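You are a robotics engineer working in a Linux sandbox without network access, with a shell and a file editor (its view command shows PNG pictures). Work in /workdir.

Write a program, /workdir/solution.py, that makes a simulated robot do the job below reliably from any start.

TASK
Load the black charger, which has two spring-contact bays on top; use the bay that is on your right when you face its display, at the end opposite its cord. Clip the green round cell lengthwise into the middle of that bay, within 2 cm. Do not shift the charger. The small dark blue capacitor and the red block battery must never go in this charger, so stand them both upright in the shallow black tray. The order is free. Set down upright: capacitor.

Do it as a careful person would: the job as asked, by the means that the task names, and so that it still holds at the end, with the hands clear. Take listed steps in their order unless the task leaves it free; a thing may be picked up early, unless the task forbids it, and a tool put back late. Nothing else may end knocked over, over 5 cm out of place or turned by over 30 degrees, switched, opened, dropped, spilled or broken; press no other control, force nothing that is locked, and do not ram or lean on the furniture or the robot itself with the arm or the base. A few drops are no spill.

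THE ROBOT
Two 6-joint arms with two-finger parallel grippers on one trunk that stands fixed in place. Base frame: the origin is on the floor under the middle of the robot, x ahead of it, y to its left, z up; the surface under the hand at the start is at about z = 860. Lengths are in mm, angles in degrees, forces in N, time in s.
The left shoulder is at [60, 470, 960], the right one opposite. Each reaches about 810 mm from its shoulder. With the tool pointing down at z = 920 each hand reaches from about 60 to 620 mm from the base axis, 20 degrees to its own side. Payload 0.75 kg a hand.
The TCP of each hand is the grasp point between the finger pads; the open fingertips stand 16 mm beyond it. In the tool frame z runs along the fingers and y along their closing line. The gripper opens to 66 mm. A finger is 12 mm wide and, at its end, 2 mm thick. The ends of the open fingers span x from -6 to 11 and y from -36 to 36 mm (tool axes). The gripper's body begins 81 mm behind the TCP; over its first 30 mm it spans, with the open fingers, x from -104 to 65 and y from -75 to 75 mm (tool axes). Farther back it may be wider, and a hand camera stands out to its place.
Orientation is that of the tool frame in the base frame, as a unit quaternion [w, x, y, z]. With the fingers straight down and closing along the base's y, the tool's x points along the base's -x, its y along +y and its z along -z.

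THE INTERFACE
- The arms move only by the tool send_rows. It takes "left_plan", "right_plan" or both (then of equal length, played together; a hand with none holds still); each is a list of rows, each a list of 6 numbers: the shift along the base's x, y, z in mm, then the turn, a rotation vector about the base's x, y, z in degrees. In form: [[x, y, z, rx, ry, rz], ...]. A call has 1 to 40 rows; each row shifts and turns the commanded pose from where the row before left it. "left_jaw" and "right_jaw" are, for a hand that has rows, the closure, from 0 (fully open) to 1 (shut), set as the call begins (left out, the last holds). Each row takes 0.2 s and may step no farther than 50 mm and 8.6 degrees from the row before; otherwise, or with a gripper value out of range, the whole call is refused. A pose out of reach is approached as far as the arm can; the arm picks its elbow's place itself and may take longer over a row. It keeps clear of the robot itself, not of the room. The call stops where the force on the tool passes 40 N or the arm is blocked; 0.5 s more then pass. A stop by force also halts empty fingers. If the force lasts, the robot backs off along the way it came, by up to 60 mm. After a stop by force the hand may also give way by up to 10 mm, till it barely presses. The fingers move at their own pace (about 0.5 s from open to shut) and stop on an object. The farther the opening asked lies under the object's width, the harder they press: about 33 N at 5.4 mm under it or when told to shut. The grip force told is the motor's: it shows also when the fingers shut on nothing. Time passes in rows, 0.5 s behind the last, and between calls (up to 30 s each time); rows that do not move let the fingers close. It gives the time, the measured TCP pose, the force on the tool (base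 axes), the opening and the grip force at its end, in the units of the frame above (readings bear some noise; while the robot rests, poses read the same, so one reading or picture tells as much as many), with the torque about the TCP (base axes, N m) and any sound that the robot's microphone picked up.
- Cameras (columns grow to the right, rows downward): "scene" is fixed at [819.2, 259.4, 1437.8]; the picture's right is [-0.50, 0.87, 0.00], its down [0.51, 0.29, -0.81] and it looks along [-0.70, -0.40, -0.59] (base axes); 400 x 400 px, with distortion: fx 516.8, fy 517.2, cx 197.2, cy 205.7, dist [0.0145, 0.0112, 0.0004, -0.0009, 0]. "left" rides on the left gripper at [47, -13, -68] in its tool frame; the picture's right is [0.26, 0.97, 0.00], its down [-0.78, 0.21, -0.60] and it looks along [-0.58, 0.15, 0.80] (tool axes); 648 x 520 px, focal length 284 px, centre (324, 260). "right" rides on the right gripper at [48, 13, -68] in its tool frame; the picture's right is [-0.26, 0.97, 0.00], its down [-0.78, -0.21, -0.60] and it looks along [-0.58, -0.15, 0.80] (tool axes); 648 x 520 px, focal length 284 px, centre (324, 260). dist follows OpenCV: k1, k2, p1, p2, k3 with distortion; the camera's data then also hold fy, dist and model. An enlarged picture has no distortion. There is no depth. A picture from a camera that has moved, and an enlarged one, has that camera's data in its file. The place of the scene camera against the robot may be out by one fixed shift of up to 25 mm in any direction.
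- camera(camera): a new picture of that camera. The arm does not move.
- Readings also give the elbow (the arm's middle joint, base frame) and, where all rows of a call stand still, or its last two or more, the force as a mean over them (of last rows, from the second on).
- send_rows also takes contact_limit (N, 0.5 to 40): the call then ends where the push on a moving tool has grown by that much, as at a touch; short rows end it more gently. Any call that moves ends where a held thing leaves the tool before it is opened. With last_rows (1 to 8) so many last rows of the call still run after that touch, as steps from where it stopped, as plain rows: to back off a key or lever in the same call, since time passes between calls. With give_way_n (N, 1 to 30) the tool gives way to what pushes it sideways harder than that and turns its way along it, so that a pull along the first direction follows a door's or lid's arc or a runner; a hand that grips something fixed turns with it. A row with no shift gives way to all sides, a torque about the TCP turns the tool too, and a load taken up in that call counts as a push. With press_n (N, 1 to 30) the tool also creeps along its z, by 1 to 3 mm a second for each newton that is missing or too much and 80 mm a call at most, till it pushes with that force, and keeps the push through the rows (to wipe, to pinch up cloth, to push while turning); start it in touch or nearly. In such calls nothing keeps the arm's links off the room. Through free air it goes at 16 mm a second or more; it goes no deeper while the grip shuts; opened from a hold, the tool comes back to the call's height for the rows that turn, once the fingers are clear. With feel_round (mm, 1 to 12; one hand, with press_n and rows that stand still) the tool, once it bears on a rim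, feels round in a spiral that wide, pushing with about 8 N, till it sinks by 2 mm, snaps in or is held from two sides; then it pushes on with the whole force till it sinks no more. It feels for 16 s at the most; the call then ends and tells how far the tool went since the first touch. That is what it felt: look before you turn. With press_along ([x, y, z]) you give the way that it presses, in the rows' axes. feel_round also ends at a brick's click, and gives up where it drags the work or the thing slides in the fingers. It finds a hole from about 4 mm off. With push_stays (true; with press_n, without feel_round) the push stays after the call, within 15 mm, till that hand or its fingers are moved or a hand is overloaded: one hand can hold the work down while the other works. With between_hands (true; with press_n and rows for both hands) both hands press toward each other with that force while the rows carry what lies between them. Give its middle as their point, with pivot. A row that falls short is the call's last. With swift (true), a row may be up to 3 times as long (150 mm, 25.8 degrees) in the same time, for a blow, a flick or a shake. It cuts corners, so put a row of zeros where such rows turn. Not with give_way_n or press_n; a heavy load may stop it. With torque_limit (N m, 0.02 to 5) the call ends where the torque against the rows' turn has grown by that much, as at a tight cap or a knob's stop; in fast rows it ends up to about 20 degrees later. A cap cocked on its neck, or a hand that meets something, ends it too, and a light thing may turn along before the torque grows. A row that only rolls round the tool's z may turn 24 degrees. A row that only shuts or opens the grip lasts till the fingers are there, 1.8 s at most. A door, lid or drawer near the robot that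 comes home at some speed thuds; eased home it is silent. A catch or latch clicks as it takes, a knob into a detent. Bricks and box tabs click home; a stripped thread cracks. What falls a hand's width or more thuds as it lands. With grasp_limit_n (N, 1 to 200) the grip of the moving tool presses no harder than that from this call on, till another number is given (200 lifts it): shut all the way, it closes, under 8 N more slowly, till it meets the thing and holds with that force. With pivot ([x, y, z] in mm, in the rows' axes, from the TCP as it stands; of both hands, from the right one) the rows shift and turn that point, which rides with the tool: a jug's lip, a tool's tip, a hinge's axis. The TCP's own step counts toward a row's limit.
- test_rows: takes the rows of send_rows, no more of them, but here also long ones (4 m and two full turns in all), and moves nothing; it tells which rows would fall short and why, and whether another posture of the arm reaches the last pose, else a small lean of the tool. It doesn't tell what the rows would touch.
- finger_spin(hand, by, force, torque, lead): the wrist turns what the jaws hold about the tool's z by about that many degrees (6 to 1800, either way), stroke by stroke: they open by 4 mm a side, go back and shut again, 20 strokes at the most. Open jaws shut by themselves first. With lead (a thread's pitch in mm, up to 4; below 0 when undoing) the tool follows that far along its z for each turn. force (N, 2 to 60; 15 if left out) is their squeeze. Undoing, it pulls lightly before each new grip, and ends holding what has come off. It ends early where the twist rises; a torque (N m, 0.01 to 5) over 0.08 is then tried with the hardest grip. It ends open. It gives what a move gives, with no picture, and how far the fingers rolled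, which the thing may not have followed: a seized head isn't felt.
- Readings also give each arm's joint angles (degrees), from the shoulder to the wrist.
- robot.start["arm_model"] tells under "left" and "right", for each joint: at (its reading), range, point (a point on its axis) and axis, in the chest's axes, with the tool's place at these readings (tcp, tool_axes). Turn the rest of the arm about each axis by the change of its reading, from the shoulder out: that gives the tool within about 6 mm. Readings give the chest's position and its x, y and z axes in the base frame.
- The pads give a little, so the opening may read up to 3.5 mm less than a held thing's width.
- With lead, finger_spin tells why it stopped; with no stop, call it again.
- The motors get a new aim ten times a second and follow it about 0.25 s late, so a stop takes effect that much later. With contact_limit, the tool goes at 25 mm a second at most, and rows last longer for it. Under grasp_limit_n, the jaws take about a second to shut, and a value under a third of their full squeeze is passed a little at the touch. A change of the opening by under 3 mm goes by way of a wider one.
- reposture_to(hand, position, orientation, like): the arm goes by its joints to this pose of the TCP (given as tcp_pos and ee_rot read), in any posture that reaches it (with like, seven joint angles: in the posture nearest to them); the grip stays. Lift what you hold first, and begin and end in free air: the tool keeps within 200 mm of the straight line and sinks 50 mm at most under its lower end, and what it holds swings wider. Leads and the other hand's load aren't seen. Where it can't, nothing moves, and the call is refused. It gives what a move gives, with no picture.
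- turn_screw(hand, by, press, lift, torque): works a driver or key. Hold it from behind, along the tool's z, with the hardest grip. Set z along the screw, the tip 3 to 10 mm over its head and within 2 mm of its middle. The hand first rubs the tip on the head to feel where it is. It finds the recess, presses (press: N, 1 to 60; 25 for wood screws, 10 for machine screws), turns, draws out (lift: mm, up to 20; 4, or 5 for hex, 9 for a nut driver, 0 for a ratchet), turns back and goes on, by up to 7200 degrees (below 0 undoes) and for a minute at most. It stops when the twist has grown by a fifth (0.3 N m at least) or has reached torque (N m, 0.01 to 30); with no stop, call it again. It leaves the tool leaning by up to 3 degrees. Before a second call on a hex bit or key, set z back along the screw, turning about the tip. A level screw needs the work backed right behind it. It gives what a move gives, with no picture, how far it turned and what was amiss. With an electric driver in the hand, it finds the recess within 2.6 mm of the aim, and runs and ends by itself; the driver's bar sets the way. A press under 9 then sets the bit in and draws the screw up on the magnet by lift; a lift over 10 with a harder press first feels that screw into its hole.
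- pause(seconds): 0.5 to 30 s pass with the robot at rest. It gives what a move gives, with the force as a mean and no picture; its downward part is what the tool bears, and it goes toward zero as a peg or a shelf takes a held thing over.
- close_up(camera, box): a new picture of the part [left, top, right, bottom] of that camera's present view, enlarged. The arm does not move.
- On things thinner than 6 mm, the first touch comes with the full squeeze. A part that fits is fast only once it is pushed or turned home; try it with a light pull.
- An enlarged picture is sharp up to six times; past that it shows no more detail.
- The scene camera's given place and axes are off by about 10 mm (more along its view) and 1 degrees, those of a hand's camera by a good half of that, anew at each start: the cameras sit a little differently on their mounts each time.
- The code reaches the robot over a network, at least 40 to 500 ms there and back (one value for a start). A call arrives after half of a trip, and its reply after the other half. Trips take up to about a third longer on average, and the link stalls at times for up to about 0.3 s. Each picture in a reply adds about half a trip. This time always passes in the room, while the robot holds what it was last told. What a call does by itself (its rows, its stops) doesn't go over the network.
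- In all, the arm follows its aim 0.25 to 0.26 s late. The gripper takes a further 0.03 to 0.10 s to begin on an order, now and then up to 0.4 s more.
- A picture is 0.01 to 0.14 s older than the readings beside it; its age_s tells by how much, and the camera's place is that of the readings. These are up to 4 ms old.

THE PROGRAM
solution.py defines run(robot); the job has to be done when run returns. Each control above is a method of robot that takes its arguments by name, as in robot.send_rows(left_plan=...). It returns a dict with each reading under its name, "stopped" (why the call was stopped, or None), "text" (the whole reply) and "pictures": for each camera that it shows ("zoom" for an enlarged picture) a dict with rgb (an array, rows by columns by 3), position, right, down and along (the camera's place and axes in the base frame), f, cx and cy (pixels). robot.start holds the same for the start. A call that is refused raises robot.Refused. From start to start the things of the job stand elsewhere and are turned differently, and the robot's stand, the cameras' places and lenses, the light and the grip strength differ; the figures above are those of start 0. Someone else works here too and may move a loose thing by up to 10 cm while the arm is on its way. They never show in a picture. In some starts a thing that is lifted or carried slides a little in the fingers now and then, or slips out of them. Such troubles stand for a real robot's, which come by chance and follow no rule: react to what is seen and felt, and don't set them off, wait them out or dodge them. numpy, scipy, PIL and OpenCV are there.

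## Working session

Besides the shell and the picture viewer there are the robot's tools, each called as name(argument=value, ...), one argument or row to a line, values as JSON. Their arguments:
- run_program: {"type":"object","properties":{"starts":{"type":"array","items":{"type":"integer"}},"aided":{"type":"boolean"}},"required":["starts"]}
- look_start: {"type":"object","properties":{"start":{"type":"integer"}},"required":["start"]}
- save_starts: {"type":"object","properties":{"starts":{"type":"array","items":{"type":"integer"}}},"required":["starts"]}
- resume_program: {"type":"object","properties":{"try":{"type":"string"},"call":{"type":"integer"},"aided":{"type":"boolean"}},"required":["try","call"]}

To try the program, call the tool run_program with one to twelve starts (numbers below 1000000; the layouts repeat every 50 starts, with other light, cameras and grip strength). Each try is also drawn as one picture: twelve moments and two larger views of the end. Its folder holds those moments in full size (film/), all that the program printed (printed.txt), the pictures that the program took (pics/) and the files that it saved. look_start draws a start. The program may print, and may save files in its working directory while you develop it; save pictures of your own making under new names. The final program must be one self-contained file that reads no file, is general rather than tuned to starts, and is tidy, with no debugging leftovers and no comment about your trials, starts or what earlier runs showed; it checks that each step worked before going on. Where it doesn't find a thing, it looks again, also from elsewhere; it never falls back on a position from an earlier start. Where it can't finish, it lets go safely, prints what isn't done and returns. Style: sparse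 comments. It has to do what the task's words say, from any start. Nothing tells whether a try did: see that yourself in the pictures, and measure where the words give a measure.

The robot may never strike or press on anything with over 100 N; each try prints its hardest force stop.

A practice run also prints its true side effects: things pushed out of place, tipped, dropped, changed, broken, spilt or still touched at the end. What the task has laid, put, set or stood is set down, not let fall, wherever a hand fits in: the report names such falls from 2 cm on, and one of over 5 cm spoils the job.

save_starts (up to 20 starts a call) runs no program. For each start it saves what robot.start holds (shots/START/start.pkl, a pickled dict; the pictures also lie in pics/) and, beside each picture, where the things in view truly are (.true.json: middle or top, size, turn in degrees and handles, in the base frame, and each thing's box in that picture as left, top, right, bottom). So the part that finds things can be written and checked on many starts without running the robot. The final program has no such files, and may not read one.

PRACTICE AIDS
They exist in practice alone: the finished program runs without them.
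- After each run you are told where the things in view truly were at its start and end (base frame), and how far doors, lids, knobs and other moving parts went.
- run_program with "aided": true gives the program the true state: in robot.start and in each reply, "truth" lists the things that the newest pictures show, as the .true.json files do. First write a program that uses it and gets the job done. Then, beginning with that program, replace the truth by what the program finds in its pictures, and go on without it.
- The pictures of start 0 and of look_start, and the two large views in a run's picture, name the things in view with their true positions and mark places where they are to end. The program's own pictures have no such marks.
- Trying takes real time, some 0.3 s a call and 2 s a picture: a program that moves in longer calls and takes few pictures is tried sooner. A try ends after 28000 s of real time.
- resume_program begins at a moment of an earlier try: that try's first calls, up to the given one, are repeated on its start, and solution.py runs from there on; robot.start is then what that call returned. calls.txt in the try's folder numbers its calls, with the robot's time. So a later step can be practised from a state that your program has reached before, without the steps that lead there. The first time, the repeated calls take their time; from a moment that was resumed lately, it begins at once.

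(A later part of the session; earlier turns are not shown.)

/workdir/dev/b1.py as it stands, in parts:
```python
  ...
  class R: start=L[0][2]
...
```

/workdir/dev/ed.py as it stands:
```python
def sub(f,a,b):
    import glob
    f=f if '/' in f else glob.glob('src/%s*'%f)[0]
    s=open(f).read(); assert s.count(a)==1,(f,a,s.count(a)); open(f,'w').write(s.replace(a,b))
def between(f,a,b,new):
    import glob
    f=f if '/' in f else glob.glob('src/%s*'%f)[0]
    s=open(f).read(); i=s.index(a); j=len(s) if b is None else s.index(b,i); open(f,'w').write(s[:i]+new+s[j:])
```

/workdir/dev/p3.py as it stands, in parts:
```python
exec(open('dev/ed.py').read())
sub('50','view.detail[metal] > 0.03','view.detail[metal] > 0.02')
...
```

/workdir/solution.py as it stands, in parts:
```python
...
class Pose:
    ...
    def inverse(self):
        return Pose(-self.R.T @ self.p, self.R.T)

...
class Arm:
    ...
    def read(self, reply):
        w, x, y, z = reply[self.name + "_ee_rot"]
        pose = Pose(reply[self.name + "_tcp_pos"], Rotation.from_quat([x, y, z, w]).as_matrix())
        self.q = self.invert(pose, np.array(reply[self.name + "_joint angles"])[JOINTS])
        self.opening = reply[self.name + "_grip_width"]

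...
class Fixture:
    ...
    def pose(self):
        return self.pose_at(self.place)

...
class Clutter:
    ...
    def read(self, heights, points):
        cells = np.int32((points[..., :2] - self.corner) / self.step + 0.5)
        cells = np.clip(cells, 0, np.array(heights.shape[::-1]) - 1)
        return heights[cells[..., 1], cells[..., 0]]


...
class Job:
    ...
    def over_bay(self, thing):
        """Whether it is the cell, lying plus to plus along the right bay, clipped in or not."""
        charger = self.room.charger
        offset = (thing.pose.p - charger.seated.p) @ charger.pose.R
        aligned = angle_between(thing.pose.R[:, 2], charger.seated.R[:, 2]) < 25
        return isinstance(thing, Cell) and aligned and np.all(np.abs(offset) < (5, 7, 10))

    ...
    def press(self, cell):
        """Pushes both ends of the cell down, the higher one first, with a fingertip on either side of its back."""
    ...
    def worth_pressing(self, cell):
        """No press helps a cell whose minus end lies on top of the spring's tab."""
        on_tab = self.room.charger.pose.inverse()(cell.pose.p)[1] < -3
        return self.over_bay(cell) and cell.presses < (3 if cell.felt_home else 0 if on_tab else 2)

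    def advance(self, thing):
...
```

```bash
cd /workdir && python3 - <<'E'
exec(open('dev/ed.py').read())
sub('80','''        """No press helps a cell whose minus end lies on top of the spring's tab."""
        on_tab = self.room.charger.pose.inverse()(cell.pose.p)[1] < -3
        return self.over_bay(cell) and cell.presses < (3 if cell.felt_home else 0 if on_tab else 2)
''','''        """A cell on top of the spring's tab is laid anew at once, one on top of the plus contact after one press."""
        on_tab, on_contact = self.room.charger.pose.inverse()(cell.pose.p)[1] < -3, cell.pose.R[2, 2] > 0.05
        limit = 3 if cell.felt_home else 0 if on_tab else 1 if on_contact else 2
        return self.over_bay(cell) and cell.presses < limit
''')
E
cat src/*.py > solution.py; cp solution.py dev/final_v2.py; md5sum solution.py; diff dev/final_v1.py solution.py; awk 'length>120' solution.py | wc -l; python3 -m pyflakes solution.py 2>&1 | head; python3 -c "import solution"; ls runs | sed 's/.*start//' | sort -n | uniq | tail -8 | tr '\n' ' '; sed -n 1,266p solution.py
```

```text
b7bb23263971a99de6035ea476566c40  solution.py
1456c1456,1458
<             hover, snug = (tip.moved(self.room.charger.pose.R @ shift) for shift in ((0, -2, 7), (0, 2.8, -1)))
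---
>             # The plus end has to be down in the bay before it slides up to its contact.
>             hover, *steps = (tip.moved(self.room.charger.pose.R @ (0, y, z))
>                              for y, z in ((-2, 7), (-1, 2.5), (-0.5, -0.5), (2.6, -1)))
1459,1460c1461,1462
<             arm.move(tip.moved(Z * 2), speed=30)
<             arm.move(snug, speed=30)
---
>             for step in steps:
>                 arm.move(step, speed=30)
1565,1567c1567,1570
<         """No press helps a cell whose minus end lies on top of the spring's tab."""
<         on_tab = self.room.charger.pose.inverse()(cell.pose.p)[1] < -3
<         return self.over_bay(cell) and cell.presses < (3 if cell.felt_home else 0 if on_tab else 2)
---
>         """A cell on top of the spring's tab is laid anew at once, one on top of the plus contact after one press."""
>         on_tab, on_contact = self.room.charger.pose.inverse()(cell.pose.p)[1] < -3, cell.pose.R[2, 2] > 0.05
>         limit = 3 if cell.felt_home else 0 if on_tab else 1 if on_contact else 2
>         return self.over_bay(cell) and cell.presses < limit
0
python3.13: No module named pyflakes
33428 33530 33631 33732 33835 33936 34037 34115 """Clips the green cell into the charger's right bay and stands the capacitor and the block battery in the tray."""
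import functools
import itertools

import cv2
import numpy as np
from scipy.spatial.transform import Rotation

X, Y, Z = np.eye(3)
TABLE = 860.0
HANDS = ("left", "right")


class Trouble(Exception):
    pass


# ---------------------------------------------------------------- geometry

def unit(v):
    v = np.asarray(v, float)
    return v / np.maximum(np.linalg.norm(v, axis=-1, keepdims=True), 1e-12)


def turn(degrees):
    """Rotation matrix of a rotation vector in degrees."""
    v = np.radians(np.asarray(degrees, float))
    x, y, z = unit(v)
    angle, k = np.linalg.norm(v), np.array([[0, -z, y], [z, 0, -x], [-y, x, 0]])
    return np.eye(3) + np.sin(angle) * k + (1 - np.cos(angle)) * k @ k


def turn_of(matrix):
    return Rotation.from_matrix(matrix).as_rotvec(degrees=True)


def angle_between(a, b):
    return np.degrees(np.arccos(np.clip(np.sum(unit(a) * unit(b), axis=-1), -1, 1)))


def turn_between(a, b):
    return turn(unit(np.cross(a, b)) * angle_between(a, b))


def heading(v):
    return np.degrees(np.arctan2(v[1], v[0]))


class Pose:
    def __init__(self, p=(0, 0, 0), R=np.eye(3)):
        self.p, self.R = np.array(p, float), np.array(R, float)

    def __matmul__(self, other):
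        return Pose(self.R @ other.p + self.p, self.R @ other.R)

    def __call__(self, points):
        return np.asarray(points, float) @ self.R.T + self.p

    def inverse(self):
        return Pose(-self.R.T @ self.p, self.R.T)

    def moved(self, shift=(0, 0, 0), degrees=(0, 0, 0)):
        return Pose(self.p + shift, turn(degrees) @ self.R)

    def step_to(self, other):
        return np.r_[other.p - self.p, turn_of(other.R @ self.R.T)]


class Box:
    def __init__(self, pose, low, high):
        self.pose, self.low, self.high = pose, np.array(low, float), np.array(high, float)
        self.top = pose(box_corners(low, high))[:, 2].max()

    def distance(self, points):
        local = (points - self.pose.p) @ self.pose.R
        outside = local - np.clip(local, self.low, self.high)
        return np.sqrt(np.einsum("...i,...i", outside, outside))


def level_grid(low, high, z, step):
    x, y = np.meshgrid(np.arange(low[0], high[0], step), np.arange(low[1], high[1], step))
    return np.dstack([x, y, np.full_like(x, z, dtype=float)])


def box_corners(low, high):
    return np.array(list(itertools.product(*zip(low, high))), float)


def ring(radius, z, count=24):
    a = np.linspace(0, 2 * np.pi, count, endpoint=False)
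    return np.c_[radius * np.cos(a), radius * np.sin(a), np.full(count, z)]


def rounded_rectangle(half_x, half_y, radius, z):
    arc = ring(radius, z, 16) @ turn(Z * 11.25).T
    return arc + np.sign(arc) * [half_x - radius, half_y - radius, 0]


# ---------------------------------------------------------------- pictures

TABLE_TINT = np.exp([0.16, 0.0, -0.30])
MIXES = {"grey": (-2.0, 0, 1.5), "green": (-2.0, 2.0, 0), "light": (0.33, 0.33, 0.33), "faint": (0.9, 0.9, 0.9),
         "dark": (-0.5, -0.5, 0.25)}


def table_colour(rgb):
    log = np.log(rgb[::3, ::3].astype(np.float32) + 6)
    a, b = log[..., 0] - log[..., 1], log[..., 1] - log[..., 2]
    tan = (a > 0.02) & (a < 0.35) & (b > 0.14) & (b < 0.55) & (log[..., 1] > 4.2)
    return np.exp(np.median(log[tan], axis=0)) if tan.mean() > 0.03 else None


def coloured(name, rgb):
    red, green, blue = np.moveaxis(np.log(rgb), -1, 0)
    a, b = red - green, green - blue
    return {"green": lambda: (a < -0.2) & (b > 0.08) & (b < 0.75),
            "red": lambda: (a > 0.45) & (b < 0.5),
            "blue": lambda: (b < -0.14) & (a > -0.22) & (a < 0.15) & (green < -0.35),
            "pale": lambda: (np.abs(a) < 0.16) & (np.abs(b - 0.04) < 0.14) & (green > -0.55),
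            "grey": lambda: ((a + b < 0.24) | (green < -0.95)) & (a < 0.3) & (a > -0.15) & (b > -0.2),
            "bench": lambda: (a > -0.02) & (a < 0.4) & (a + b > 0.24) & (green > -0.9)}[name]()


def camera_pose(picture):
    axes = np.transpose([picture[name] for name in ("right", "down", "along")])
    return Pose(picture["position"], Rotation.from_matrix(axes).as_matrix())


class View:
    """A picture, white-balanced on the bench top, with its camera's pose."""

    def __init__(self, picture, pose, table):
        self.pose, self.f = pose, picture["f"]
        self.centre = np.array([picture["cx"], picture["cy"]], float)
        rgb = picture["rgb"]
        if "dist" in picture:
            lens = np.array([[self.f, 0, self.centre[0]], [0, self.f, self.centre[1]], [0, 0, 1]])
            rgb = cv2.undistort(rgb, lens, np.array(picture["dist"], float))
        seen = table_colour(rgb)
        level = table[1] if seen is None else seen[1]
        gain = TABLE_TINT * table[1] / table / level
        self.rgb = (cv2.GaussianBlur(rgb.astype(np.float32), (0, 0), 0.8) + 6) * gain.astype(np.float32)
        self.size = np.array(rgb.shape[1::-1])
        self.hidden = np.zeros(rgb.shape[:2], np.uint8)

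    def project(self, points):
        v = (np.asarray(points, float) - self.pose.p) @ self.pose.R
        return v[..., :2] / np.maximum(v[..., 2:], 1.0) * self.f + self.centre

    def ray(self, pixels):
        v = (np.asarray(pixels, float) - self.centre) / self.f
        return np.concatenate([v, np.ones_like(v[..., :1])], axis=-1) @ self.pose.R.T

    def on_level(self, pixels, z):
        ray = self.ray(pixels)
        return self.pose.p + ray * (z - self.pose.p[2]) / np.minimum(ray[..., 2:], -1e-3)

    def scale(self, point):
        """Pixels per mm at a point."""
        return self.f / max((point - self.pose.p) @ self.pose.R[:, 2], 1.0)

    def channel(self, name):
        if name == "red":
            return np.minimum(2 * np.log(self.rgb[..., 0] / self.rgb[..., 1]), 1.3)
        return self.rgb @ np.float32(MIXES[name])

    def mask(self, name):
        return coloured(name, self.rgb)

    def detail(self):
        light = np.log(self.channel("light") + 0.1)
        return np.abs(cv2.GaussianBlur(light, (0, 0), 1.5) - cv2.GaussianBlur(light, (0, 0), 4))

    def sample(self, image, pixels, outside=np.nan):
        xy = np.float32(pixels - 0.5)
        return cv2.remap(np.float32(image), xy[..., 0], xy[..., 1], cv2.INTER_LINEAR, borderValue=outside)

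    def sees(self, points):
        pixels = self.project(np.atleast_2d(points))
        return self.sample(self.hidden, pixels[None], 1)[0] == 0

    def shows_whole(self, pixels):
        around = cv2.convexHull(pixels) + np.float32(ring(10, 0, 8)[:, :2])
        return not self.sample(self.hidden, around, 1).any()

    def silhouette(self, points, margin=0.0):
        hull = cv2.convexHull(np.int32(np.clip(self.project(points), -4000, 4000)))
        image = cv2.fillConvexPoly(np.zeros_like(self.hidden), hull, 1)
        if margin >= 0.5:
            cv2.polylines(image, [hull], True, 1, int(2 * margin))
        return image

    def hide(self, points, margin=0.0):
        self.hidden |= self.silhouette(points, margin)


def along(a, b, channel, inside, spacing=3.0, trim=1.0):
    """Sample points on a straight edge; the channel is high towards `inside`, or has any step if that is None."""
    a, b = np.array(a, float), np.array(b, float)
    length, way = np.linalg.norm(b - a), unit(b - a)
    count = max(1, round((length - 2 * trim) / spacing))
    return [(a + way * (trim + (length - 2 * trim) * (i + 0.5) / count), way, channel, inside) for i in range(count)]


def outline(points, eye, channel, spacing=3.0):
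    middle = points.mean(axis=0)
    view = (points - eye) @ turn_between(Z, unit(middle - eye))
    hull = points[cv2.convexHull(np.float32(1000 * view[:, :2] / view[:, 2:]), returnPoints=False)[:, 0]]
    samples = []
    for a, b in zip(hull, np.roll(hull, 1, axis=0)):
        samples += along(a, b, channel, middle, spacing / np.linalg.norm(np.cross(unit(b - a), unit(a - eye))), 0)
    return samples


def find_edges(view, pose, samples, reach, least):
    """For each sample, the nearest strong step across its edge: model points, normals, pixels found, number visible."""
    points, ways = (np.array([s[i] for s in samples]) for i in (0, 1))
    signed = np.array([s[3] is not None for s in samples])
    inside = np.array([s[0] if s[3] is None else s[3] for s in samples])
    channels = np.array([s[2] for s in samples])
    pixels = view.project(pose(points))
    normals = unit(view.project(pose(points + 0.1 * ways)) - pixels) @ [[0, -1], [1, 0]]
    normals[np.sum(normals * (view.project(pose(points + 0.02 * (inside - points))) - pixels), axis=1) > 0] *= -1
    offsets = np.arange(-reach - 2, reach + 2.01, 0.5)
    lines = pixels[:, None] + offsets[None, :, None] * normals[:, None]
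    profile = np.zeros(lines.shape[:2], np.float32)
    for name in set(channels):
        profile[channels == name] = view.sample(view.channel(name), lines[channels == name])
    profile[view.sample(view.hidden, lines, 1) > 0] = np.nan
    steps, offsets = profile[:, :-6] - profile[:, 6:], offsets[3:-3]
    visible = np.isfinite(steps[:, len(offsets) // 2])
    steps = np.nan_to_num(np.where(signed[:, None], steps, np.abs(steps)))
    score = np.sqrt(np.maximum(steps, 0)) * (1 - 0.4 * (offsets / offsets[-1]) ** 2)
    best = score.argmax(axis=1)
    peak = steps[np.arange(len(best)), best]
    weight = np.maximum(steps - 0.6 * peak[:, None], 0) * (np.abs(offsets - offsets[best, None]) <= 2.5)
    found = pixels + normals * (weight @ offsets / np.maximum(weight.sum(axis=1), 1e-9))[:, None]
    good = visible & (peak > least) & (best > 0) & (best < len(offsets) - 1)
    return points[good], normals[good], found[good], visible.sum()


class Fit:
    def __init__(self, pose, share=0.0, count=0, information=np.zeros((6, 6))):
        self.pose, self.share, self.count, self.information = pose, share, count, information


def fit_edges(view, pose, model, spread, reaches, least=0.1):
    """Moves a model onto the picture's edges; `spread` is the doubt in its pose (mm, degrees), `reaches` in mm."""
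    start, prior = pose, np.diag(1 / np.square(spread)) if np.ndim(spread) == 1 else np.linalg.inv(spread)
    for reach in reaches:
        reach = max(reach * view.scale(pose.p), 2.0)
        points, normals, found, visible = find_edges(view, pose, model(pose.inverse()(view.pose.p)), reach, least)
        if len(points) < 8:
            return Fit(start)
        for width in (max(reach / share, 1.0) for share in (1, 1.5, 2, 3, 4)):
            def miss(trial):
                return np.sum((view.project(trial(points)) - found) * normals, axis=1)
            error = miss(pose)
            slopes = np.array([miss(pose.moved(d[:3], d[3:])) - error for d in 0.01 * np.eye(6)]).T / 0.01
            weight = 1 / (1 + (error / width) ** 2) ** 2 / (3 + width)
            information = slopes.T @ (slopes * weight[:, None])
            step = -np.linalg.solve(information + prior, slopes.T @ (weight * error) + prior @ start.step_to(pose))
            pose = pose.moved(step[:3], step[3:])
    count = int(np.sum(np.abs(error) < max(1.5, 0.42 * view.scale(pose.p))))
    return Fit(pose, count / max(visible, 1), count, information)
```

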